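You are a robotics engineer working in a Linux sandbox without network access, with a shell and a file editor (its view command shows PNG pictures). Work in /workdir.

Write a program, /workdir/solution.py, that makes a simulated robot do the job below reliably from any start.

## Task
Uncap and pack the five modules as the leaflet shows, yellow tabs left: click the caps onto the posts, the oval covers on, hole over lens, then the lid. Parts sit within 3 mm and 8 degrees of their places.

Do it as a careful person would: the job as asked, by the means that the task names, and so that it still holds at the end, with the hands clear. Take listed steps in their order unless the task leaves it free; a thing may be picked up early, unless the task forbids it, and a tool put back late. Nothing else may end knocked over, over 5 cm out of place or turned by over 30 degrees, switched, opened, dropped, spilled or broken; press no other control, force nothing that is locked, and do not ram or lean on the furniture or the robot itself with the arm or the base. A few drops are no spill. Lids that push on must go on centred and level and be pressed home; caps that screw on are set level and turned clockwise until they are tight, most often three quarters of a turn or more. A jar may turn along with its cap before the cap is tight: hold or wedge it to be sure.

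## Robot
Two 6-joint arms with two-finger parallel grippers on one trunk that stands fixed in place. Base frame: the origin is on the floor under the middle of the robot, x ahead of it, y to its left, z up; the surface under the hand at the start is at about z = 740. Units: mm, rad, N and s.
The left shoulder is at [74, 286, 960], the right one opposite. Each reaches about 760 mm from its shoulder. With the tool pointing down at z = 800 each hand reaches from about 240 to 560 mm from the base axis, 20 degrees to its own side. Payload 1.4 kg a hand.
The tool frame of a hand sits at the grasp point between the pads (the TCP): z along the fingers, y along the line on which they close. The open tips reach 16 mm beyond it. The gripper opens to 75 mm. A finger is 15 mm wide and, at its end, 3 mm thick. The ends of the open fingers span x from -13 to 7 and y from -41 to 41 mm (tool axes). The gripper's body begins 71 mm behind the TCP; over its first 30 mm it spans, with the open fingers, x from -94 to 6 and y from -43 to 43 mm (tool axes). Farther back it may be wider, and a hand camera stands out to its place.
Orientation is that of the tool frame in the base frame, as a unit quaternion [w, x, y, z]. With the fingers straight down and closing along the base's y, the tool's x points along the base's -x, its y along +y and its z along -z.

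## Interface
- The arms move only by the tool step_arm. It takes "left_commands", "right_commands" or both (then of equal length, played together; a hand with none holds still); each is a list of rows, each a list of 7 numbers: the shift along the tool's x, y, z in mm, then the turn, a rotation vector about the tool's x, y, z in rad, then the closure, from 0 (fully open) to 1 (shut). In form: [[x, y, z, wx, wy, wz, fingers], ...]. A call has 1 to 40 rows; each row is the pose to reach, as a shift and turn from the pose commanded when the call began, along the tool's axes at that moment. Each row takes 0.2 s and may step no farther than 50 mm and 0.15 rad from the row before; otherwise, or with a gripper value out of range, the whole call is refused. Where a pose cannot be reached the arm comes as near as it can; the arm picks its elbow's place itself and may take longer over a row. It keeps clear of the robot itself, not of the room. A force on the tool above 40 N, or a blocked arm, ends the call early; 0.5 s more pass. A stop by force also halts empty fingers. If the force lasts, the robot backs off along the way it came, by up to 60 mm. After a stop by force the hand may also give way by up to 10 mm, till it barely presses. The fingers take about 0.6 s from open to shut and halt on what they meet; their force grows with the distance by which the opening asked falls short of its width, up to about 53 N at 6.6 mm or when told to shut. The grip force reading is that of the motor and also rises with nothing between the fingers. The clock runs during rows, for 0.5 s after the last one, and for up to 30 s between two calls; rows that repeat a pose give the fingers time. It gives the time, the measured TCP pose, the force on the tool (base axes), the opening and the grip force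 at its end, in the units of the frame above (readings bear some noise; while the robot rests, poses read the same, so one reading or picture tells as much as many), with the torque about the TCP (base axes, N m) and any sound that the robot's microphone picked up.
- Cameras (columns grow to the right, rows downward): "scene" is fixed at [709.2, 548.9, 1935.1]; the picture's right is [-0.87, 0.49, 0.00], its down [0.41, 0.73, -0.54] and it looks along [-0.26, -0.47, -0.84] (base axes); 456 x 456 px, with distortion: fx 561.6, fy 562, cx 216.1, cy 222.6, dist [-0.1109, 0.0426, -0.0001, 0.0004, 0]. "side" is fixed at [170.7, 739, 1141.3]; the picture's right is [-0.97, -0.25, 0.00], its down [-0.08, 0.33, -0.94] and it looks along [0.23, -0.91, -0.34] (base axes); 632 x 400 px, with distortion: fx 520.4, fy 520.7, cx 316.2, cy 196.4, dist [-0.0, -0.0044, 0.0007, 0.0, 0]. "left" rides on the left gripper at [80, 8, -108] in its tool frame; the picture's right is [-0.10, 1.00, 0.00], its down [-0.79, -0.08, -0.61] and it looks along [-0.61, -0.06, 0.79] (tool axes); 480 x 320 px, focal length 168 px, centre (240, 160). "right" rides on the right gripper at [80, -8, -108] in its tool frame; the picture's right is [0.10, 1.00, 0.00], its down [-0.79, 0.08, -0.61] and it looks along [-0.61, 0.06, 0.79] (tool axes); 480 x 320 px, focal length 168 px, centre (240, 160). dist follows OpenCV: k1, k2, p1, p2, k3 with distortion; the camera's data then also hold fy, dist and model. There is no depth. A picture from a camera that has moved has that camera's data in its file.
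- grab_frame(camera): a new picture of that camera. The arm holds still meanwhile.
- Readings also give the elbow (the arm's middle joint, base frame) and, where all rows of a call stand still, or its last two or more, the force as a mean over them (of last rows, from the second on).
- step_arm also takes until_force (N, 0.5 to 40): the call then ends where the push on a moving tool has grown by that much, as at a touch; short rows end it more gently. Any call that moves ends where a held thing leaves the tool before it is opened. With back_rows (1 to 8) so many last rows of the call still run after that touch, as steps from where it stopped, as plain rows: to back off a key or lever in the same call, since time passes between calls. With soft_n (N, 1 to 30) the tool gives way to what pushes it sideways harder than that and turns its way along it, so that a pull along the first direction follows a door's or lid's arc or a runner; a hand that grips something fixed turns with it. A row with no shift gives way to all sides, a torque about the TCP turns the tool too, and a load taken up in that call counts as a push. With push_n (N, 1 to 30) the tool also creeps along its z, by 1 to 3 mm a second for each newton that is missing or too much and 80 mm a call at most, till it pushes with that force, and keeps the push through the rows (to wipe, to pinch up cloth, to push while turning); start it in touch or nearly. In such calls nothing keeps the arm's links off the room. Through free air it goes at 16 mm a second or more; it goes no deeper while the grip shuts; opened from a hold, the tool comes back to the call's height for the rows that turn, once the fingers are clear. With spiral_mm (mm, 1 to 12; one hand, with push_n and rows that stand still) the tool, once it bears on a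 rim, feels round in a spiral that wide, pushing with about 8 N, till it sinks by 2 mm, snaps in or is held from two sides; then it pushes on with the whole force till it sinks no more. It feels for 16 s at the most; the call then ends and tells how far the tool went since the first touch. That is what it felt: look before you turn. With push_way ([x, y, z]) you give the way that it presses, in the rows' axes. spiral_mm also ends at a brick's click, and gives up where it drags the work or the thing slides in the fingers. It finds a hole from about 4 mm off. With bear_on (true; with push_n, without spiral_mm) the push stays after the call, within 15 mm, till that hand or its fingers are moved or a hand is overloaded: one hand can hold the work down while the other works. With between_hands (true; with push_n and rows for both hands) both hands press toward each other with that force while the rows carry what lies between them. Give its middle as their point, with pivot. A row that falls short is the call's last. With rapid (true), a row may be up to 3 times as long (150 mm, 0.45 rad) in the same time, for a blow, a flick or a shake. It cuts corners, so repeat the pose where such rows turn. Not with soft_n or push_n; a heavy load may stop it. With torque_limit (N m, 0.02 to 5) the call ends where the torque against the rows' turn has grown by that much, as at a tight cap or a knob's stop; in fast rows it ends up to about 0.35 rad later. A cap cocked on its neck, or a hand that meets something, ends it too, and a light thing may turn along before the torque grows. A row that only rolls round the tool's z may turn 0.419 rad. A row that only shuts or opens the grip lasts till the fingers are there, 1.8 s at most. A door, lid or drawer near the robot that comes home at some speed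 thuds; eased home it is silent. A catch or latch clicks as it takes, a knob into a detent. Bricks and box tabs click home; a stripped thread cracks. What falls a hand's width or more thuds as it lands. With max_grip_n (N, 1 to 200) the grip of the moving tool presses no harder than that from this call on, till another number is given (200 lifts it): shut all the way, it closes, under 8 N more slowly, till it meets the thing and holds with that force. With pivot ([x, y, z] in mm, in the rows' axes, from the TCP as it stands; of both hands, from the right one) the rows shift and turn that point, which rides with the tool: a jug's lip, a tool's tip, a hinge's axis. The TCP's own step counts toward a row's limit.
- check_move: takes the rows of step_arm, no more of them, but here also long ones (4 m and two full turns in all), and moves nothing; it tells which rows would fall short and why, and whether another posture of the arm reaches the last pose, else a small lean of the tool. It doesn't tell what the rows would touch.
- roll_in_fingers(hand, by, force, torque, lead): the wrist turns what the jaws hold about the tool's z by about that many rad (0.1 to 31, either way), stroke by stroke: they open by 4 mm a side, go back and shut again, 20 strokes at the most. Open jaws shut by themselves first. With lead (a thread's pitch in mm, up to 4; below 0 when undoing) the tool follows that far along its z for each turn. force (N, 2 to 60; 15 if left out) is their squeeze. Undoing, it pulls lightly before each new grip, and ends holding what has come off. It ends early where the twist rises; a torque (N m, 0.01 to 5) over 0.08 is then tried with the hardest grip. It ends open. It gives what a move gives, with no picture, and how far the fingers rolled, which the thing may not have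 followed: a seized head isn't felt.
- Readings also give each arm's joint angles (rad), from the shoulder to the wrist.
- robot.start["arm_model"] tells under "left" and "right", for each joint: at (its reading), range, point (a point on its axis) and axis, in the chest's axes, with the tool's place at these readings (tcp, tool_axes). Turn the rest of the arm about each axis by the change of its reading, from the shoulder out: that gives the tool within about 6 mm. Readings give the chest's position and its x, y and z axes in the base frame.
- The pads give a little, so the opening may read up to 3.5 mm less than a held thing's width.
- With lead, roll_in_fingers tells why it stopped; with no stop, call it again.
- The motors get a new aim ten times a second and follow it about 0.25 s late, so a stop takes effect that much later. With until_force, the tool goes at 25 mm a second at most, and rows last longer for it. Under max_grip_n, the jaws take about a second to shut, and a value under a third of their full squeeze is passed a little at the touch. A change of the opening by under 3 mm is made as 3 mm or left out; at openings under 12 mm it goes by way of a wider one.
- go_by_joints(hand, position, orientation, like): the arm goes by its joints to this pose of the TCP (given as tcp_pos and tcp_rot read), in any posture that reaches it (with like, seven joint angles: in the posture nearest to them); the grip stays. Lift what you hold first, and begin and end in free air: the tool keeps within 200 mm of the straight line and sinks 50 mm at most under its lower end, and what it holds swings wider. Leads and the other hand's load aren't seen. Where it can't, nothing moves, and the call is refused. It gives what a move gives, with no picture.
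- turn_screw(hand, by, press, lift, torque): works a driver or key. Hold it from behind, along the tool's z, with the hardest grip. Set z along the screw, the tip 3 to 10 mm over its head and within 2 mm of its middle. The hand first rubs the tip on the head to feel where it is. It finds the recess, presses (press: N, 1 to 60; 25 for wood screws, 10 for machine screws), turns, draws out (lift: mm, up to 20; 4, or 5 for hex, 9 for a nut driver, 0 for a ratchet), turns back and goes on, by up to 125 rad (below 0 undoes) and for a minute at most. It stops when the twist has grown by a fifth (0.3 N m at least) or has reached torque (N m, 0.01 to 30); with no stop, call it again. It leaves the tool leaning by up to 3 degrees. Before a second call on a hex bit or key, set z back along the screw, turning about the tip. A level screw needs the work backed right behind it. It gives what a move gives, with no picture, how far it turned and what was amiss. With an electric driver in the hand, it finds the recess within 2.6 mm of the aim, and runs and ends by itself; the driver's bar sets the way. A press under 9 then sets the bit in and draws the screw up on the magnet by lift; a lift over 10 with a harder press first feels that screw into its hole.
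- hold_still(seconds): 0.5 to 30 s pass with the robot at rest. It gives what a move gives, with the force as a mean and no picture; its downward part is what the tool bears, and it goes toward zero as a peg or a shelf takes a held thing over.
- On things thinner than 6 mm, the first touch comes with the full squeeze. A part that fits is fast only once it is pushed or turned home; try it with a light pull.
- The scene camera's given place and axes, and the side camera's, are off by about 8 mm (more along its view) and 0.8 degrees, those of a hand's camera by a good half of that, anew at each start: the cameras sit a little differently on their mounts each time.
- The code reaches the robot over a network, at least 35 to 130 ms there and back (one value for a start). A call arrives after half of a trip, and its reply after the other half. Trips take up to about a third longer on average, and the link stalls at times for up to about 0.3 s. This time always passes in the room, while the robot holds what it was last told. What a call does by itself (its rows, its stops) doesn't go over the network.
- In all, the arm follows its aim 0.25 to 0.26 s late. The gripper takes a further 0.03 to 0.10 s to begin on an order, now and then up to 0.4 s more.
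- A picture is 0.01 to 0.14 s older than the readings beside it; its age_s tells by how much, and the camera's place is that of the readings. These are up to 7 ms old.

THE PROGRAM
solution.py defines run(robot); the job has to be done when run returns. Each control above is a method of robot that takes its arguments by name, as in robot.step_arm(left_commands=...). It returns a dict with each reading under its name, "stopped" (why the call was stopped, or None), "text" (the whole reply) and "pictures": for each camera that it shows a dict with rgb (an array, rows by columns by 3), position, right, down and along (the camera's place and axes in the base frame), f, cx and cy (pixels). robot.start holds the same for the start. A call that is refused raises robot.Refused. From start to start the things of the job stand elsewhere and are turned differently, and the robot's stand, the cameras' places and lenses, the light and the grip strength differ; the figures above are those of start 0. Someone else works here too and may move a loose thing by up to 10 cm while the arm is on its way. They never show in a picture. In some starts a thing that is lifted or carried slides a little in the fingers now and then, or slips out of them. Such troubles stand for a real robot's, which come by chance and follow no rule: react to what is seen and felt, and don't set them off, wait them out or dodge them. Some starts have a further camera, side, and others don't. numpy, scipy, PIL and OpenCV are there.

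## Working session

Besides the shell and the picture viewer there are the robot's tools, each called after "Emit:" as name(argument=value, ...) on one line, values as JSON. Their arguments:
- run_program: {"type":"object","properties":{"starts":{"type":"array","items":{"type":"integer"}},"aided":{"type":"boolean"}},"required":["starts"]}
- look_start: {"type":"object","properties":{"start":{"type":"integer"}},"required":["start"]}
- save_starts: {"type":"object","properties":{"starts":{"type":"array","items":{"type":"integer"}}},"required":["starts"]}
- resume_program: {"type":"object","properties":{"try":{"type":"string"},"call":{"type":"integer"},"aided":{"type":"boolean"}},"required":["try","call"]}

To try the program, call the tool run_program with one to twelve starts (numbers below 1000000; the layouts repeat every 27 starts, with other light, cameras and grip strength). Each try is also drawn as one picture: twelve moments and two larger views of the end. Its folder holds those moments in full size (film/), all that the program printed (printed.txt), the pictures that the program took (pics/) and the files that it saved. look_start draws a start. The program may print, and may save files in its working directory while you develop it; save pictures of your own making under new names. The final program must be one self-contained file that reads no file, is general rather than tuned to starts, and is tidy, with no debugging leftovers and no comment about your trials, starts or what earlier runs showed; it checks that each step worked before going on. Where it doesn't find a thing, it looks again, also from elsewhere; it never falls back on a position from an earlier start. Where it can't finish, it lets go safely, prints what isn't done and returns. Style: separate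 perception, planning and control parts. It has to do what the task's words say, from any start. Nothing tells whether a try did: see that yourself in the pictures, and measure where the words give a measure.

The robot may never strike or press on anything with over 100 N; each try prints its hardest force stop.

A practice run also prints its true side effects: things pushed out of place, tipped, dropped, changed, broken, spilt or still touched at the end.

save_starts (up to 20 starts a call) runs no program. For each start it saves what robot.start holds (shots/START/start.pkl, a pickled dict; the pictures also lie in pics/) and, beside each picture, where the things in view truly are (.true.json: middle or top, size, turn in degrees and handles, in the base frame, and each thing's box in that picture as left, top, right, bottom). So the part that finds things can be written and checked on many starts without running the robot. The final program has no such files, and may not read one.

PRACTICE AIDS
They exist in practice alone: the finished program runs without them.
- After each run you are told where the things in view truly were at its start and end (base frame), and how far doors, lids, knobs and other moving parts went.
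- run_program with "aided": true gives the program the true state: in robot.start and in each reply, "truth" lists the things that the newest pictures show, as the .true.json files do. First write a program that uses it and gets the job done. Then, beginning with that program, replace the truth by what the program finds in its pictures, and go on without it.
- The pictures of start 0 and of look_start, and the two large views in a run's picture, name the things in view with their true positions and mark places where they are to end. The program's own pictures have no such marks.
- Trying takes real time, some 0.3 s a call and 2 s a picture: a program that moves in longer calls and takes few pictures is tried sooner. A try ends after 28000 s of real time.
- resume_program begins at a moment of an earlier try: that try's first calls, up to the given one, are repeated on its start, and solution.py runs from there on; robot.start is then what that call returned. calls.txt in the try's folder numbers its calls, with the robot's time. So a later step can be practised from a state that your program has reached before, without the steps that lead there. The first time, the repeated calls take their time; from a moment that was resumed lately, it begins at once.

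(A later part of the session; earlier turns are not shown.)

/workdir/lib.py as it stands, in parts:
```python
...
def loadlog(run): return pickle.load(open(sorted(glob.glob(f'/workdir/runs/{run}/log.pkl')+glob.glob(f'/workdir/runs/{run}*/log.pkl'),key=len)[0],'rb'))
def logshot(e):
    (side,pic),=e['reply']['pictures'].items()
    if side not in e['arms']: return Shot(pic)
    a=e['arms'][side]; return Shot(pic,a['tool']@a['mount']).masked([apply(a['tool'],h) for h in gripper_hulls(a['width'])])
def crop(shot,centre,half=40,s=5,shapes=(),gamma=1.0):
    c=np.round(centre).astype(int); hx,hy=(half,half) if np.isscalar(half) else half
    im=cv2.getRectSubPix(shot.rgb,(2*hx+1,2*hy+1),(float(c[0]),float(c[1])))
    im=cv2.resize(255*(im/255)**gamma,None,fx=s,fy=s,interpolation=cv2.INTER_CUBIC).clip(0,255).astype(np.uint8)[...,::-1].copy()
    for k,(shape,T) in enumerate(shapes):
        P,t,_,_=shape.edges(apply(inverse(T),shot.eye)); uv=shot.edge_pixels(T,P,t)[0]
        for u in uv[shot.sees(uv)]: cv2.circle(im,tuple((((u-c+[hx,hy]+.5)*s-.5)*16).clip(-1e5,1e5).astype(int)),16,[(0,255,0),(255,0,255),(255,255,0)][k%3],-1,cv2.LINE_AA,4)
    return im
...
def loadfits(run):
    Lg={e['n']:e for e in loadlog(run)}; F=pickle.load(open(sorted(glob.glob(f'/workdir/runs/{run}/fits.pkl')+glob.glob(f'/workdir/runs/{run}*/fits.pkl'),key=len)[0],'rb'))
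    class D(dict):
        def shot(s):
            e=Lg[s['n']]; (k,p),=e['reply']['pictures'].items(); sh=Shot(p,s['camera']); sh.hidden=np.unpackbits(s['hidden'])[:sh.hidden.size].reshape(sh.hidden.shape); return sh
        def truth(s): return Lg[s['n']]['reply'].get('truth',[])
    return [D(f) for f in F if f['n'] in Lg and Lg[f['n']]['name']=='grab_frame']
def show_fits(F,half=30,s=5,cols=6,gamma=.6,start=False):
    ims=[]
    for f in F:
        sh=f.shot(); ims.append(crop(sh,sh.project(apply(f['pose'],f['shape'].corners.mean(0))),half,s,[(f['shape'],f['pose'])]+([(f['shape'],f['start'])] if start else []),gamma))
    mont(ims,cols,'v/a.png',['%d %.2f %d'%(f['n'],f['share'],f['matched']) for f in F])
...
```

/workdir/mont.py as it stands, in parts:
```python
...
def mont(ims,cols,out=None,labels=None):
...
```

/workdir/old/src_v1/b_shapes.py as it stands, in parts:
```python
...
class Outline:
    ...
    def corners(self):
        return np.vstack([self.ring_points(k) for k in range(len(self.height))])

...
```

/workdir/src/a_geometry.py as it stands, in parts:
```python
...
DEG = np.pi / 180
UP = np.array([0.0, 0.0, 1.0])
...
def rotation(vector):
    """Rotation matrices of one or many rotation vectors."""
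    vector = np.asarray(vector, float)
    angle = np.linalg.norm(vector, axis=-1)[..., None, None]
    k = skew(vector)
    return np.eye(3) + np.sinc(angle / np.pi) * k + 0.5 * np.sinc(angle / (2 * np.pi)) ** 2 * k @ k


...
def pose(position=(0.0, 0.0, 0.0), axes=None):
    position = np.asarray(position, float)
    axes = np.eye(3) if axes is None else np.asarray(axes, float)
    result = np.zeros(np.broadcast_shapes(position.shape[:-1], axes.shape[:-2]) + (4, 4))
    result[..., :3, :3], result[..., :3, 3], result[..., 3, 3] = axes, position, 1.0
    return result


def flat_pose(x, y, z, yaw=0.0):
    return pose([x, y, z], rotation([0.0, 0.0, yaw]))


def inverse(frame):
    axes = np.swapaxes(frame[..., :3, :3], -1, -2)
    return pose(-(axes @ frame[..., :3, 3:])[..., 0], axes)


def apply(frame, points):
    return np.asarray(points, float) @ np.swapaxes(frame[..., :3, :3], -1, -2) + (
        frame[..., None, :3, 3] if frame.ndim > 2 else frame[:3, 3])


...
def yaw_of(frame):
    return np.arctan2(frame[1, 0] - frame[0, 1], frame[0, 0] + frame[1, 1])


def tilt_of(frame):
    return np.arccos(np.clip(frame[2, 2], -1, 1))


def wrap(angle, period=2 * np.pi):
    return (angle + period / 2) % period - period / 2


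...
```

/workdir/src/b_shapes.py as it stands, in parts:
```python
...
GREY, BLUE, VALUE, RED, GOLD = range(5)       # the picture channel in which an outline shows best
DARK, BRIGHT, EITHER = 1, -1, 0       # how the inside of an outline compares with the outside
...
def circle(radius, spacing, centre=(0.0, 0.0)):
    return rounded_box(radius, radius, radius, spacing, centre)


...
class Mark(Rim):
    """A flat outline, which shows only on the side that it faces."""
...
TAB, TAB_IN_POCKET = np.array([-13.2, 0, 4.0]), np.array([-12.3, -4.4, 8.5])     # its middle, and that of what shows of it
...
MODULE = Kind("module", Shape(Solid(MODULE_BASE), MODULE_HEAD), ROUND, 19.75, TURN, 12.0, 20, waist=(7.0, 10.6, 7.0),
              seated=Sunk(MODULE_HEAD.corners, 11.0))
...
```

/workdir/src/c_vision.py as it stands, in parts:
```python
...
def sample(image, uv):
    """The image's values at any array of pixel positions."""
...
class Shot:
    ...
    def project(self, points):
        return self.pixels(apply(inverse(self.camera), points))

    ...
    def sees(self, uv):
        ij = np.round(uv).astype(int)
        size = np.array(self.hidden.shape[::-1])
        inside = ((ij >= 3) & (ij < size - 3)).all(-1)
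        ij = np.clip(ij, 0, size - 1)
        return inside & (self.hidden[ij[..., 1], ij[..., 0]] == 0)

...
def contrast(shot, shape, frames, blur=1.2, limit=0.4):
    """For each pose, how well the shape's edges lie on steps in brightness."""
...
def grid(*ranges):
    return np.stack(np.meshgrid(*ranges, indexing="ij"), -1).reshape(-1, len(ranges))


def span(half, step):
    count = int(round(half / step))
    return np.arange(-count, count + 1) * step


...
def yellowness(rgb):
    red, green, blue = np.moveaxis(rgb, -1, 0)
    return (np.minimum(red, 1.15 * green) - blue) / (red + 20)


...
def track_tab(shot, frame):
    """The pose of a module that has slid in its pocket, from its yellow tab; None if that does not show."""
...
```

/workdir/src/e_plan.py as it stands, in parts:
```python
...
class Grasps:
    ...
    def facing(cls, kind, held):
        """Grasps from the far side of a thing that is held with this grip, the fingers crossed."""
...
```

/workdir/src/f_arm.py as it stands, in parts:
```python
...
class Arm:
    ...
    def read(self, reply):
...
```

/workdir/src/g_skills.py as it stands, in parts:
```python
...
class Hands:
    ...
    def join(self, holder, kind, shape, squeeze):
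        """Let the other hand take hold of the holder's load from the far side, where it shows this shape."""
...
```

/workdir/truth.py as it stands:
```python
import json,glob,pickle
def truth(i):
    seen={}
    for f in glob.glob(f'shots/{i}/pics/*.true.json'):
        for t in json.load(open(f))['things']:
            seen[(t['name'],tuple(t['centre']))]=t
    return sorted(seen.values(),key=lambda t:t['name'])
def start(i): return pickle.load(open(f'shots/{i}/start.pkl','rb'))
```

```bash
cd /workdir && cat > t.py <<'E'
from lib import *
ims=[];lab=[];D=[]
for run in ('042_start3','042_start6'):
    ns=[int(l.split()[0]) for l in open(f'runs/{run}/dev.txt') if 'inspect' in l and ' module ' in l]
    ls=[l for l in open(f'runs/{run}/dev.txt') if 'inspect' in l and ' module ' in l]
    L={e['n']:e for e in loadlog(run)}
    for n,l in zip(ns,ls):
        p=np.array(l.split('[')[1].split(']')[0].split(),float); e=L[n]; sh=logshot(e)
        t=min((t for t in e['reply']['truth'] if t['name'].startswith('sample')),key=lambda t:np.linalg.norm(t['centre']-p))
        ims.append(crop(sh,sh.project(p+[0,0,14]),22,4,[],.5)); lab.append('%d %d'%(n,t['yaw']))
mont(ims,8,'v/a.png',lab)
E
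python t.py
```

```text
(no output)
```

View /workdir/v/a.png

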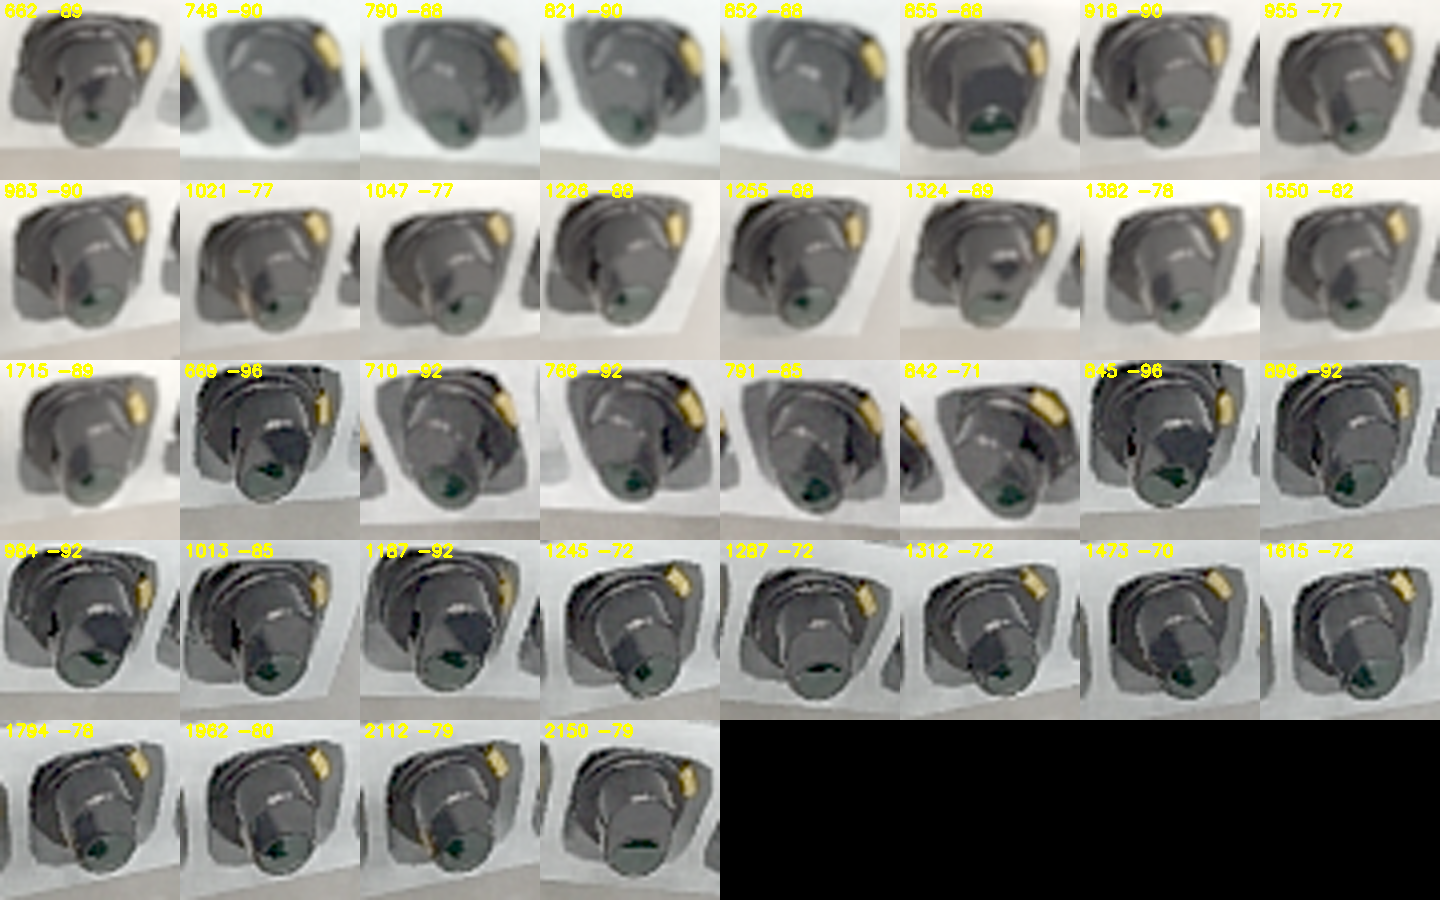

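```bash
cd /workdir && grep -n "^def contrast" -A24 src/c_vision.py; grep -n "^class Sunk" -A22 src/b_shapes.py; cat > t.py <<'E'
from lib import *
R=[]
for run in ('042_start3','042_start6'):
    ls=[l for l in open(f'runs/{run}/dev.txt') if 'inspect' in l and ' module ' in l]
    L={e['n']:e for e in loadlog(run)}
    for l in ls:
        n=int(l.split()[0]); p=np.array(l.split('[')[1].split(']')[0].split(),float); e=L[n]; sh=logshot(e)
        t=min((t for t in e['reply']['truth'] if t['name'].startswith('sample')),key=lambda t:np.linalg.norm(t['centre']-p))
        R.append((sh,p,t['yaw'],np.array(t['centre']),n))
pickle.dump(R,open('ins.pkl','wb'))
turns=span(30*DEG,1*DEG); out=[]
for sh,p,y,c,n in R:
    fr=track_tab(sh,flat_pose(*p,-90*DEG)); tab=pose(TAB_IN_POCKET)
    frames=fr@tab@pose(axes=rotation(turns[:,None]*UP))@inverse(tab)
    s=contrast(sh,MODULE.seated,frames,blur=0.6,limit=1.0)
    out.append((y+90,turns[s.argmax()]/DEG,s.max()))
out=np.array(out); print(out[:,0]); print(out[:,1]-out[:,0]); print(out[:,2])
E
python t.py
```

```text
121:def contrast(shot, shape, frames, blur=1.2, limit=0.4):
122-    """For each pose, how well the shape's edges lie on steps in brightness."""
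123-    eye = apply(inverse(frames[len(frames) // 2]), shot.eye)
124-    points, tangents, channel, polarity = shape.edges(eye)
125-    uv, normals, _ = shot.edge_pixels(frames, points, tangents)
126-    steps = np.zeros(uv.shape[:2], np.float32)
127-    for k in np.unique(channel):
128-        image = shot.smooth(k, blur)
129-        here, stride = uv[:, channel == k], normals[:, channel == k] * 1.3 * blur
130-        steps[:, channel == k] = sample(image, here + stride) - sample(image, here - stride)
131-    steps = np.clip(np.where(polarity == EITHER, np.abs(steps), steps * polarity), -limit, limit)
132-    seen = shot.sees(uv)
133-    return (steps * seen).sum(1) / np.maximum(seen.sum(1), 0.5 * len(points) + 1)
134-
135-
136-def best_pose(shot, shape, frames, **options):
137-    return frames[contrast(shot, shape, frames, **options).argmax()]
138-
139-
140-def search_near(shots, shape, frame, reach, turns=(0.0,), step=1.0, **options):
141-    """The best contrast of a shape that is shifted and turned on its floor, and its pose there."""
142-    shifts, found = pose(grid(span(reach, step), span(reach, step), [0])), []
143-    for turn in turns:
144-        frames = frame @ shifts @ flat_pose(0, 0, 0, turn)
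145-        scores = np.mean([contrast(shot, shape, frames, **options) for shot in shots], axis=0)
120:class Sunk(Solid):
121-    """A body in a pocket. The pocket is dark, so the outline shows only against the flange."""
122-
123-    def __init__(self, corners, flange):
124-        super().__init__(corners, 70)
125-        self.flange = flange
126-
127-    def outline(self, eye):
128-        points, tangents = super().outline(eye)
129-        behind = eye + (points - eye) * (eye[2] - self.flange) / (eye[2] - points[:, 2:])
130-        keep = (Block(np.eye(4), POCKET_HALF, POCKET_HALF, 40, 8.2).distance(behind + UP) > 1.5) & (points[:, 2] > self.flange)
131-        return points[keep], tangents[keep]
132-
133-
134-class Shape:
135-    """Parts that belong together; of several solids, only the common outline counts."""
136-
137-    def __init__(self, *parts):
138-        self.parts = parts
139-        self.corners = np.vstack([part.corners for part in parts])
140-
141-    def edges(self, eye):
142-        solids = [part for part in self.parts if isinstance(part, Solid)]
[ 1.  0.  2.  0.  2.  2.  0. 13.  0. 13. 13.  2.  2.  1. 12.  8.  1. -6. -2. -2.  5. 19. -6. -2. -2.  5. -2. 18. 18. 18. 20. 18. 12. 10. 11. 11.]
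[ 1.  0.  0. -1.  0.  1.  1.  0.  1.  1.  1.  1.  2.  1.  1.  2. -1.  1.  3.  0.  1.  0.  3.  3.  4.  3.  5.  3.  3.  3.  2.  2.  2.  3.  2.  3.]
[0.58 0.66 0.68 0.63 0.66 0.56 0.68 0.58 0.64 0.59 0.6  0.71 0.6  0.52 0.59 0.63 0.66 0.72 0.79 0.88 0.84 0.85 0.82 0.94 0.89 0.98 0.85 0.78 0.96 0.86 0.91 0.97 0.88
 0.85 0.92 0.75]
```

```bash
cd /workdir && c() { grep -v "plate \|checkpoint" | sed 's/  */ /g; s/\[ /[/g' | cut -c1-150; }; n=$(grep -n "cover has shifted" runs/042_start3/dev.txt | head -1 | cut -d: -f1); sed -n "$((n-34)),$((n))p" runs/042_start3/dev.txt | c; echo; for n in $(grep -n "TROUBLE the right hand was stopped" runs/042_start6/dev.txt | cut -d: -f1); do sed -n "$((n-12)),$((n))p" runs/042_start6/dev.txt | c; echo; done; grep -B7 "TROUBLE the module\|TROUBLE no cap" runs/042_start3/dev.txt runs/042_start6/dev.txt -h | grep -v "survey\|push\|in hand" | c
```

```text
 858 recognise cover [403.1 -346.1 750. ] yaw 56 err [1.1 -0.1 2.2] yaw 1.3 front 1.06
 860 sight cover [402.9 -346.4 750.6] yaw 56 err [0.9 -0.4 2.8] yaw 0.8 front 1.58
 862 sight cover [402.9 -346.2 750.6] yaw 56 err [0.9 -0.3 2.8] yaw 0.6 front 2.14
 settled [0.06 -0.11 0.34]
 closed 18.3 expected 22.6
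 in hand 1 [-0.47 0.3 -0.41] [0.3 -0.59 -44.7 ] askew 1.3
 870 held cover [399.9 -346. 771.7] yaw 11 err [1. -0.1 1.8] yaw 12.9 front 2.14
 deliver cover 2 cost 0.3 True
 in hand 1 [-0.03 0.05 -0.06] [0.43 -0.04 -0.13] askew 1.4
 873 held cover [285.7 -19.4 751.6] yaw -90 err [-1.4 0.6 1.7] yaw 13.0 front 2.14
 foot [1.07 0.17 -1.69] tips 3.8 [-1.5 -0.9 6. ]
 in hand 1 [0. -0. -0.08] [0.01 -0.02 -0.07] askew 1.5
 878 held cover [346.3 -22.7 788. ] yaw -91 err [0.1 0.3 0.1] yaw 11.5 front 2.14
 in hand 1 [-0. 0. 0.01] [0.01 -0.02 -0.1 ] askew 1.6
 880 held cover [346.2 -16.1 778.1] yaw -90 err [0.9 0.9 0.2] yaw 11.1 front 2.14
 in hand 1 [-0.01 -0.01 0.03] [-0. -0.02 -0.07] askew 1.6
 886 held cover [344.3 -17.9 776.1] yaw -90 err [0.1 0.1 0.2] yaw 11.1 front 2.14
 in hand 1 [-0.01 -0.01 0. ] [-0. -0.02 -0.07] askew 1.7
 893 held cover [343.5 -18.3 775.6] yaw -90 err [0.3 0.7 0.6] yaw 11.1 front 2.14
 in hand 1 [-0.02 -0.01 -0.02] [0.05 -0.02 -0.11] askew 1.8
 900 held cover [341.9 -20.3 775.1] yaw -90 err [0.8 0.7 0.2] yaw 11.0 front 2.14
 in hand 1 [-0.01 -0. 0.03] [0.08 -0.02 -0.09] askew 1.9
 902 held cover [345.5 -17.6 778.3] yaw -90 err [0.3 0.3 0.4] yaw 10.4 front 2.14
 in hand 1 [-0. -0. 0.01] [0.03 -0.02 -0.09] askew 2.0
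 906 held cover [344.9 -18. 778.5] yaw -90 err [0.7 -0. 0.6] yaw 10.3 front 2.14
TROUBLE the cover has shifted in the fingers

 centred [0.7 0.1 1. 1.2 0. -0.7]
 1245 inspect True 751.0 module [341. -72.5 751. ] yaw -90 err [-4. -1.5 -0. ] yaw -18.0 front 0.33
 plan cover right cost 5.8 final True lean 38 askew -45 open 34.8 [344.21 -70.16 762.99]
 1248 recognise cover [639.7 -327.5 739.5] yaw 10 err [-0.3 1.5 -0.4] yaw 0.3 front 2.03
 1250 sight cover [640.2 -328.2 739.1] yaw 10 err [0.2 0.8 -0.8] yaw 0.4 front 2.54
 1252 sight cover [639.8 -328.3 738.9] yaw 11 err [-0.2 0.7 -0.9] yaw 0.5 front 3.04
 settled [0.46 0.04 0.25]
 closed 16.2 expected 22.8
 # 1260 step_arm stopped in row 6 (right hand): the held thing left the tool; the commanded pose is now the measured one ['stopped in row 6 (right han
TROUBLE the right hand was stopped: stopped in row 6 (right hand): the held thing left the tool; the commanded pose is now the measured one

 2112 inspect True 751.0 module [341. -72.6 751. ] yaw -90 err [-2. -0.6 -0. ] yaw -11.0 front 0.33
 plan cover right cost 0.8 final True lean 0 askew 0 open 29.1 [344.21 -70.16 762.99]
 2115 recognise cover [273.6 -21.9 741.8] yaw 3 err [-0.4 0.1 2. ] yaw 1.4 front 27.64
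 2117 sight cover [273.7 -22. 742.3] yaw 2 err [-0.3 -0. 2.4] yaw 0.3 front 28.46
 2119 sight cover [273.6 -22.3 742.4] yaw 2 err [-0.4 -0.3 2.6] yaw 0.2 front 29.28
 settled [0.6 -0.09 0.64]
 closed 16.9 expected 17.2
 # 2123 step_arm stopped in row 6 (right hand): the held thing left the tool; the commanded pose is now the measured one ['stopped in row 6 (right han
TROUBLE the right hand was stopped: stopped in row 6 (right hand): the held thing left the tool; the commanded pose is now the measured one

 closed 22.6 expected 14.2
 closed 22.3 expected 14.3
 closed 13.6 expected 14.2
 478 recognise module [329.4 260.2 748.4] yaw 160 err [-2.6 0.2 0.4] yaw 0.4 front 0.21
TROUBLE no cap is in sight
--
TROUBLE no cap is in sight
--
 DOWN module [-0.7 0.4 0.6 0.3 0. 0.1] 0.7 0
 662 inspect True 751.0 module [344.8 -86.7 751. ] yaw -90 err [0.8 0.3 -0. ] yaw -0.9 front 0.59
 plan module left cost 0.7 final True lean 0 askew 0 open 26.0 [344.4 -54.04 750.98]
TROUBLE the module is not where it was
--
 plan module left cost 0.7 final True lean 0 askew 0 open 26.0 [344.4 -54.04 750.98]
 690 recognise module [434.4 139.9 740.6] yaw -176 err [-1.6 -0.1 0.6] yaw 14.2 front 0.35
 plan module left cost 0.7 final True lean 0 askew 0 open 26.0 [344.4 -54.04 750.98]
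TROUBLE the module is not where it was
--
 DOWN module [-0.9 0.6 1. 0.2 0.1 0.4] 1.0 0
 710 inspect True 751.0 module [344.2 -102.9 751. ] yaw -90 err [0.2 -0.9 -0. ] yaw 2.0 front 0.65
 plan module left cost 0.7 final True lean 0 askew 0 open 26.0 [344.22 -36.56 750.99]
TROUBLE the module is not where it was
--
 795 recognise module [276.2 -41.3 741. ] yaw -26 err [-0.8 -1.3 1. ] yaw 152.2 front 0.05
 plan module right cost 0.7 final True lean 0 askew 0 open 26.0 [344.21 -70.16 750.99]
 799 recognise module [276.5 -40.7 740.8] yaw 173 err [-0.4 -0.7 0.8] yaw -9.1 front 0.05
 plan module left cost 0.8 final True lean 8 askew 0 open 26.0 [344.21 -70.16 750.99]
 803 recognise module [276.2 -40.6 741.3] yaw -173 err [-0.8 -0.6 1.3] yaw 5.4 front 0.27
TROUBLE the module does not show clearly
```

```bash
cd /workdir && grep -n "def tab_evidence" -A12 src/c_vision.py; grep -h "found capped" runs/04[12]*/dev.txt | cut -c1-100 | sort | uniq -c | sort -k1nr | head -20; cat > t.py <<'E'
from lib import *
FF=[]
for run,ns in (('042_start3',range(663,695)),('042_start6',[*range(711,716),*range(793,808)])):
    F=loadfits(run)
    for f in F:
        if f['n'] in ns and f['by']=='refine' and np.linalg.norm(f['shape'].corners.max(0)-MODULE.shape.corners.max(0))<.1 and f['start'][2,3]<746 and np.linalg.norm(f['camera'][:3,3]-f['start'][:3,3])<215:
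            FF.append(f)
            t=min((t for t in f.truth() if t['name'].startswith('sample')),key=lambda t:np.linalg.norm(t['centre']-f['start'][:3,3]))
            print(run,f['n'],'%.2f'%f['share'],(f['pose'][:3,3]+[0,0,10]-t['centre']).round(1),round(yaw_of(f['pose'])/DEG),t['yaw'])
show_fits(FF[:12],half=22,s=5,cols=6,gamma=.5)
E
python t.py
```

```text
314:def tab_evidence(shot, frame):
315-    """Above zero if a module's yellow tab is where the pose has it, below zero if it is opposite."""
316-    evidence = 0.0
317-    for sense in (1, -1):
318-        points = apply(frame, (TAB + grid(span(1.5, 1.5), span(4.5, 1.5), span(3, 1.5))) * [sense, sense, 1])
319-        ray = shot.eye - points.mean(0)
320-        uv = shot.project(points)
321-        if -sense * frame[:3, 0] @ ray > -0.05 * np.linalg.norm(ray) and shot.sees(uv).mean() > 0.7:
322-            evidence += sense * np.clip(np.percentile(yellowness(sample(shot.rgb, uv)), 90) - 0.22, -0.1, 0.3)
323-    return evidence
324-
325-
326-def track_tab(shot, frame):
      1    found capped module [0.15 0.38 0.36 0.39 0.39] of 49
      1    found capped module [0.19 0.15 0.21 0.21 0.16] of 50
      1    found capped module [0.22 0.24 0.23 0.26] of 53
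      1    found capped module [0.23] of 30
      1    found capped module [0.24 0.25 0.23 0.26] of 64
      1    found capped module [0.26 0.13 0.39 0.37 0.39] of 47
      1    found capped module [0.27] of 32
      1    found capped module [0.29 0.28 0.21 0.25 0.32] of 52
      1    found capped module [0.29 0.34 0.33 0.28 0.28] of 56
      1    found capped module [0.38 0.44 0.37 0.38] of 51
      1    found capped module [0.39 0.4  0.43 0.38] of 47
      1    found capped module [] of 33
042_start3 665 0.18 [ 9.3 12.5 -0. ] -158 -178.0
042_start3 692 0.33 [-1.3 10.9 -0.4] 155 170.0
042_start6 795 0.78 [-0.8 -1.3  1. ] 154 -178.0
042_start6 799 0.93 [-0.5 -0.7  0.8] -7 -178.0
```

View /workdir/v/a.png

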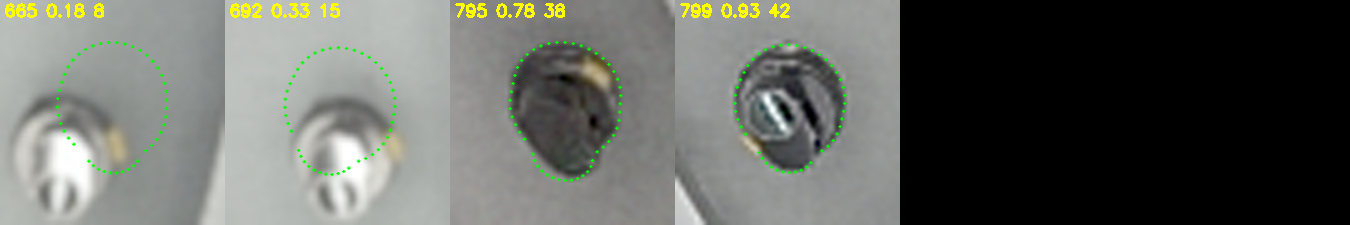

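```bash
cd /workdir && grep -n "^def yellowness" -A4 src/c_vision.py; cat > t.py <<'E'
from lib import *
D=[]
for run in ('042_start3','042_start6','041_start4','041_start6','038_start5'):
    for f in loadfits(run):
        if f['by']=='refine' and np.linalg.norm(f['shape'].corners.max(0)-MODULE.shape.corners.max(0))<.1 and f['share']>.6 and tilt_of(f['pose'])<10*DEG and f['matched']>8:
            T=[t for t in f.truth() if t['name'].startswith('sample') and np.linalg.norm(t['centre']-f['pose'][:3,3]-[0,0,10])<8 and t['tilt']<6]
            if T: D.append((f.shot(),f['pose'],T[0]['yaw']*DEG,run,f['n']))
for d in D: d[0].__dict__.pop('smoothed',None)
pickle.dump(D,open('mods.pkl','wb')); print(len(D))
E
python t.py; cat > t2.py <<'E'
from lib import *
D=pickle.load(open('mods.pkl','rb'))
def tab_turn(shot,frame,r,z,hz):
    turns=np.arange(-np.pi,np.pi,2*DEG)
    frames=frame@pose(axes=rotation(turns[:,None]*UP))
    points=apply(frames,np.array([-r,0,z])+grid([0],span(4.5,1.5),[-hz,0,hz]))
    uv=shot.project(points)
    yellow=yellowness(sample(shot.rgb,uv.reshape(-1,2))).reshape(len(turns),-1)
    ray=shot.eye-points.mean(1); facing=-(frames[:,:3,0]*ray).sum(1)/np.linalg.norm(ray,axis=1)
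    s=(yellow-np.median(yellow)).mean(1)*(facing>-0.25)
    k=s.argmax(); return turns[k],s[k],facing[k],shot.sees(uv[k]).mean()
for r,z,hz in ((13.2,4,2),(13.2,6,1.5),(12.6,6,1.5),(12.6,7.5,1)):
    R=[]
    for sh,fr,y,run,n in D:
        t,s,fa,se=tab_turn(sh,fr,r,z,hz); R.append((wrap(yaw_of(fr)+t-y)/DEG,s,fa,se,wrap(yaw_of(fr)-y,np.pi)/DEG))
    R=np.array(R)
    for th in (0.1,0.2):
        m=(R[:,1]>th)&(R[:,3]>.7); print(r,z,th,m.sum(),'err pct',np.percentile(abs(R[m,0]),[50,80,95,100]),'outline',np.percentile(abs(R[m,4]),[50,80,95,100]))
print('outline all',np.percentile(abs(R[:,4]),[50,80,95,100]))
E
python t2.py
```

```text
219:def yellowness(rgb):
220-    red, green, blue = np.moveaxis(rgb, -1, 0)
221-    return (np.minimum(red, 1.15 * green) - blue) / (red + 20)
222-
223-
311
13.2 4 0.1 209 err pct [ 11.54  14.31  20.18 136.84] outline [ 4.    8.41 23.14 54.46]
13.2 4 0.2 191 err pct [ 11.56  14.24  19.68 136.84] outline [ 4.04  8.46 23.69 54.46]
13.2 6 0.1 217 err pct [ 16.56  18.87  21.2  138.84] outline [ 3.89  8.19 22.7  54.46]
13.2 6 0.2 199 err pct [ 16.53  18.83  21.   138.84] outline [ 4.    8.41 23.6  54.46]
12.6 6 0.1 202 err pct [ 16.75  18.73  20.66 140.84] outline [ 4.03  8.69 23.52 54.46]
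12.6 6 0.2 199 err pct [ 16.74  18.63  20.32 140.84] outline [ 4.04  8.79 23.6  54.46]
12.6 7.5 0.1 201 err pct [ 19.81  21.13  22.46 142.84] outline [ 4.04  8.75 23.58 54.46]
12.6 7.5 0.2 199 err pct [ 19.8   21.09  22.46 142.84] outline [ 4.04  8.79 23.6  54.46]
outline all [ 3.59  7.87 20.97 80.21]
```

```bash
cd /workdir && cat > t2.py <<'E'
from lib import *
D=pickle.load(open('mods.pkl','rb'))
def tab_turn(shot,frame,r,z,hz,y0):
    turns=np.arange(-np.pi,np.pi,2*DEG)
    frames=frame@pose(axes=rotation(turns[:,None]*UP))
    points=apply(frames,np.array([-r,y0,z])+grid([0],span(3,1.5),[-hz,0,hz]))
    uv=shot.project(points)
    yellow=yellowness(sample(shot.rgb,uv.reshape(-1,2))).reshape(len(turns),-1)
    ray=shot.eye-points.mean(1); facing=-(frames[:,:3,0]*ray).sum(1)/np.linalg.norm(ray,axis=1)
    s=(yellow-np.median(yellow)).mean(1)*(facing>-0.25)
    k=s.argmax(); side=(frames[k,:3,1]@ray[k])/np.linalg.norm(ray[k]); return turns[k],s[k],facing[k],shot.sees(uv[k]).mean(),side
for r,z,hz,y0 in ((13.2,4,1.5,0),(13.2,2.5,1.5,0),(13.2,1.5,1,0),(14,1.5,1,0),(13.2,6,1.5,-3.5),(12.6,7.5,1,-4.4)):
    R=[]
    for sh,fr,y,run,n in D:
        t,s,fa,se,side=tab_turn(sh,fr,r,z,hz,y0); R.append((wrap(yaw_of(fr)+t-y)/DEG,s,fa,se,side))
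    R=np.array(R)
    m=(R[:,1]>.15)&(R[:,3]>.7); print(r,z,y0,m.sum(),'s %.2f'%np.median(R[m,1]),[ (int((m&k).sum()),np.percentile(R[m&k,0],[5,50,95]).round(0).tolist()) for k in (R[:,4]<-.2,abs(R[:,4])<.2,R[:,4]>.2) if (m&k).any()])
ims=[crop(sh,sh.project(fr[:3,3]+[0,0,8]),20,5,[(Mark(circle(1.,1.,(-13.2,0)),4,GREY,BRIGHT),flat_pose(*fr[:3,3],y))],.5) for sh,fr,y,run,n in D[3::19]]
mont(ims[:16],8,'v/a.png')
E
python t2.py
```

```text
13.2 4 0 210 s 0.35 [(199, [1.0, 11.0, 17.0]), (11, [20.0, 23.0, 26.0])]
13.2 2.5 0 203 s 0.35 [(192, [-7.0, 7.0, 13.0]), (11, [20.0, 23.0, 27.0])]
13.2 1.5 0 201 s 0.35 [(190, [-9.0, 4.0, 11.0]), (11, [20.0, 24.0, 28.0])]
14 1.5 0 185 s 0.30 [(175, [-12.0, 2.0, 10.0]), (10, [20.0, 24.0, 27.0])]
13.2 6 -3.5 217 s 0.32 [(206, [-1.0, 3.0, 9.0]), (11, [6.0, 10.0, 11.0])]
12.6 7.5 -4.4 214 s 0.36 [(203, [-2.0, 2.0, 8.0]), (11, [-3.0, 2.0, 5.0])]
```

View /workdir/v/a.png

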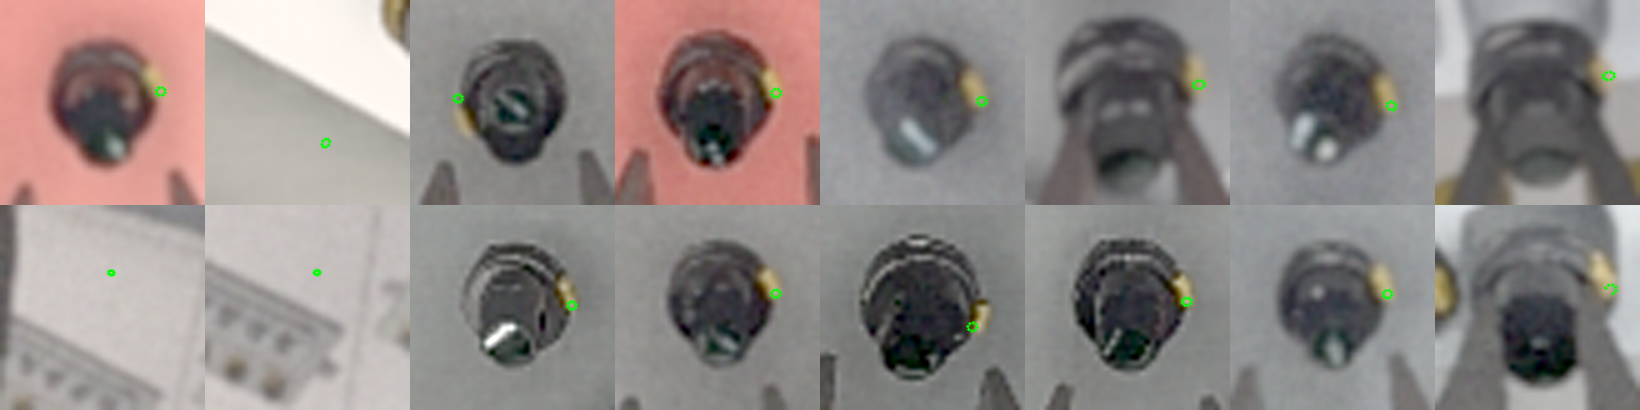

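```bash
cd /workdir && cat > t.py <<'E'
import glob,re
out=[]
for f in sorted(glob.glob('runs/03[89]*/dev.txt')+glob.glob('runs/04*/dev.txt')):
    L=open(f).read().split('\n'); plan=None
    for i,l in enumerate(L):
        if 'plan cover' in l: plan=re.search(r'lean (-?\d+) askew (-?\d+)',l).groups()
        if 'plan' in l and 'plan cover' not in l and 'plate' not in l: plan=None
        if plan and l.strip().startswith('closed'):
            w=l.split()[1]
            nx='\n'.join(L[i+1:i+5]); a=re.search(r'askew (-?[\d.]+)',nx); y=re.search(r'held cover.*yaw (-?[\d.]+) front',nx)
            if a and y: out.append((abs(int(plan[1])),plan[0],w,round(float(a.group(1))),round(float(y.group(1)))))
print('; '.join('%s %s w%s a%s e%s'%o for o in sorted(out)))
E
python t.py
```

```text
0 0 w16.7 a1 e-1; 0 0 w16.7 a1 e0; 0 0 w16.8 a-1 e-1; 0 0 w16.8 a-1 e1; 0 0 w16.8 a0 e0; 0 0 w16.8 a0 e0; 0 0 w16.9 a-1 e0; 0 0 w16.9 a-1 e1; 0 0 w16.9 a-1 e1; 0 0 w17.0 a0 e0; 0 0 w17.1 a-1 e0; 0 0 w17.1 a0 e0; 0 0 w17.1 a0 e0; 0 0 w17.1 a0 e1; 0 0 w17.1 a0 e1; 0 0 w17.1 a0 e1; 0 0 w17.5 a1 e5; 0 15 w16.6 a0 e0; 0 15 w16.8 a-1 e0; 0 15 w16.8 a0 e-1; 0 15 w16.8 a1 e0; 0 22 w16.6 a0 e0; 0 22 w16.6 a0 e1; 0 22 w16.8 a-1 e1; 0 38 w16.7 a0 e0; 0 8 w16.7 a0 e0; 0 8 w16.8 a-1 e1; 0 8 w16.8 a1 e0; 0 8 w17.1 a0 e-1; 15 15 w16.6 a0 e1; 15 8 w18.2 a15 e-1; 30 0 w18.9 a26 e-3; 30 0 w19.5 a-31 e0; 45 0 w16.7 a1 e0; 45 0 w18.3 a1 e13; 90 38 w23.2 a90 e1
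```

```bash
cd /workdir && for s in 3 6; do grep "DIP cap\|DOWN cap\|held cap " runs/042_start$s/dev.txt | sed 's/  */ /g; s/\[ /[/g; s/yaw.*err/err/; s/yaw.*//; s/calls/c/' | awk '/held/{h=$0; sub(/.*err/,"",h); next} {print $0, h}' | cut -c1-120; done
```

```text
 DIP cap [0. 0.] c 7 [-1. 1.1 -4.6 0.9 0.8 -0.1] -4.4   [-1.2 0. 0.8] 
 DOWN cap [-0.7 0.1 0.4 -0.4 0.2 -0.1] 0.4 1  [-1.5 -0.4 0.5] 
 DIP cap [0. 0.] c 12 [0. -0.4 -2.7 -0.7 0.4 -0.2] -2.5   [0.2 1.2 1.7] 
 DOWN cap [-0.7 -0. 1.1 -0.3 0.6 0. ] 1.2 1  [-0.1 0.4 1.2] 
 DIP cap [0. 0.] c 7 [0.3 -1.4 -1.7 -0.1 -1. -0.2] -1.5   [-0.6 1.1 0.7] 
 DIP cap [0. 0.] c 7 [-0.2 -0.8 -4.2 -1.1 -0.6 -0.1] -4.0   [-0.8 0.7 1.2] 
 DOWN cap [0.1 -0.2 -0. 0.4 -0.1 0.1] 0.0 1  [-0.9 0.1 0.1] 
 DIP cap [0. 0.] c 14 [0.1 -0.7 -1.6 -0.7 -0.3 0.1] -1.4   [0.3 0.5 1.8] 
 DIP cap [0. 0.] c 7 [0.3 -0.7 -0.9 -1.2 -0.3 0.2] -0.6   [1.1 0.3 1.5] 
 DIP cap [1.6 -1.6] c 5 [0.2 -0.3 0.2 -1.7 -0.5 0.1] 0.6   [0.9 0.4 1.6] 
 DIP cap [-1.6 -1.6] c 17 [-0.8 3.4 0.8 -1.7 -0.2 0.4] 1.2   [0.5 0.8 1.2] 
 DIP cap [0. 1.6] c 8 [-0.4 -1.7 -5.2 -2.8 0.2 0.2] -4.6   [0.8 0.4 2.2] 
 DOWN cap [-0.6 0.1 0.6 0.4 -0. 0.2] 0.7 1  [0.2 0.2 0.7] 
 DIP cap [0. 0.] c 9 [1.4 -1. -3.4 -0.6 -1. -0.2] -3.2   [-0.9 0.7 1. ] 
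 DOWN cap [-0. -0.7 1.2 0.1 0.2 0.3] 1.2 1  [-0.7 0.5 1.3] 
 DIP cap [0. 0.] c 7 [-1.1 1.2 -3.8 0.9 1.4 -0.1] -3.5   [-2.4 -0.3 2.6] 
 DOWN cap [-1.6 0.4 1.9 -0.4 0.2 -0.2] 1.9 1  [-2.5 -0.2 2. ] 
 DIP cap [0. 0.] c 9 [-1. -0.9 -3.7 -1. 0.9 0. ] -3.5   [0.2 1.4 2.7] 
 DOWN cap [-0.3 0.1 0.8 0.1 -0.6 0. ] 0.9 1  [-0.6 0.4 0.9] 
 DIP cap [0. 0.] c 16 [0.1 -1. -0.4 -0.7 -0.2 -0.1] -0.3   [0.6 1. 2. ] 
 DIP cap [0. 0.] c 7 [0.5 -1.8 0.6 -1.4 -0.3 -0.1] 0.9   [-0.1 0.4 2. ] 
 DIP cap [1.6 -1.6] c 7 [-0.2 2. 5.1 -1. -0.2 -0.1] 5.3   [0.9 0.9 1.5] 
 DIP cap [-1.6 -1.6] c 19 [0.5 0.5 -1.2 -1.6 -0.2 0.1] -0.9   [0.5 0.9 2.2] 
 DIP cap [0. 1.6] c 16 [0.4 -0.7 1.5 -0.5 -0. -0.1] 1.6   [0.1 0.5 1.9] 
 DIP cap [1.6 1.6] c 10 [0.8 -0.7 0.2 -0.6 0.2 -0.2] 0.3   [0.7 0.8 1.6] 
 DIP cap [-1.6 1.6] c 14 [0.1 -0.4 -0.3 -0.7 0.5 0.2] -0.1   [0.4 1. 2.1] 
 DIP cap [0. -3.2] c 12 [-0.2 0. 0.3 -1.4 -0. 0.2] 0.6   [0.3 1.1 1.7] 
 DIP cap [3.2 0. ] c 17 [0.1 -0.3 0.2 -0.6 0.1 0. ] 0.4   [0.1 0.2 1.6] 
 DIP cap [-3.2 0. ] c 5 [0.8 -0.2 -5.4 -0.6 -1.1 -0.2] -5.1   [0.4 1.1 2. ] 
 DOWN cap [-0.9 0.2 0.8 0.1 -0.2 0.2] 0.8 1  [0. 0.5 0.9] 
 DIP cap [0. 0.] c 7 [-0.5 -1.4 -3. -1.3 -0.2 -0.2] -2.7   [-1. 1.4 0.4] 
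 DOWN cap [-0.8 -0.7 -0. -0.3 0.2 0.4] 0.0 1  [-1.6 0.7 0.1] 
 DIP cap [0. 0.] c 5 [-0.4 -0.7 -2.4 -0.4 2.6 -0.1] -1.9   [-2.7 -0.5 0.9] 
 DOWN cap [-1.6 0.1 0.6 -0.2 0.5 -0.1] 0.7 1  [-2.3 -0.1 0.7] 
```

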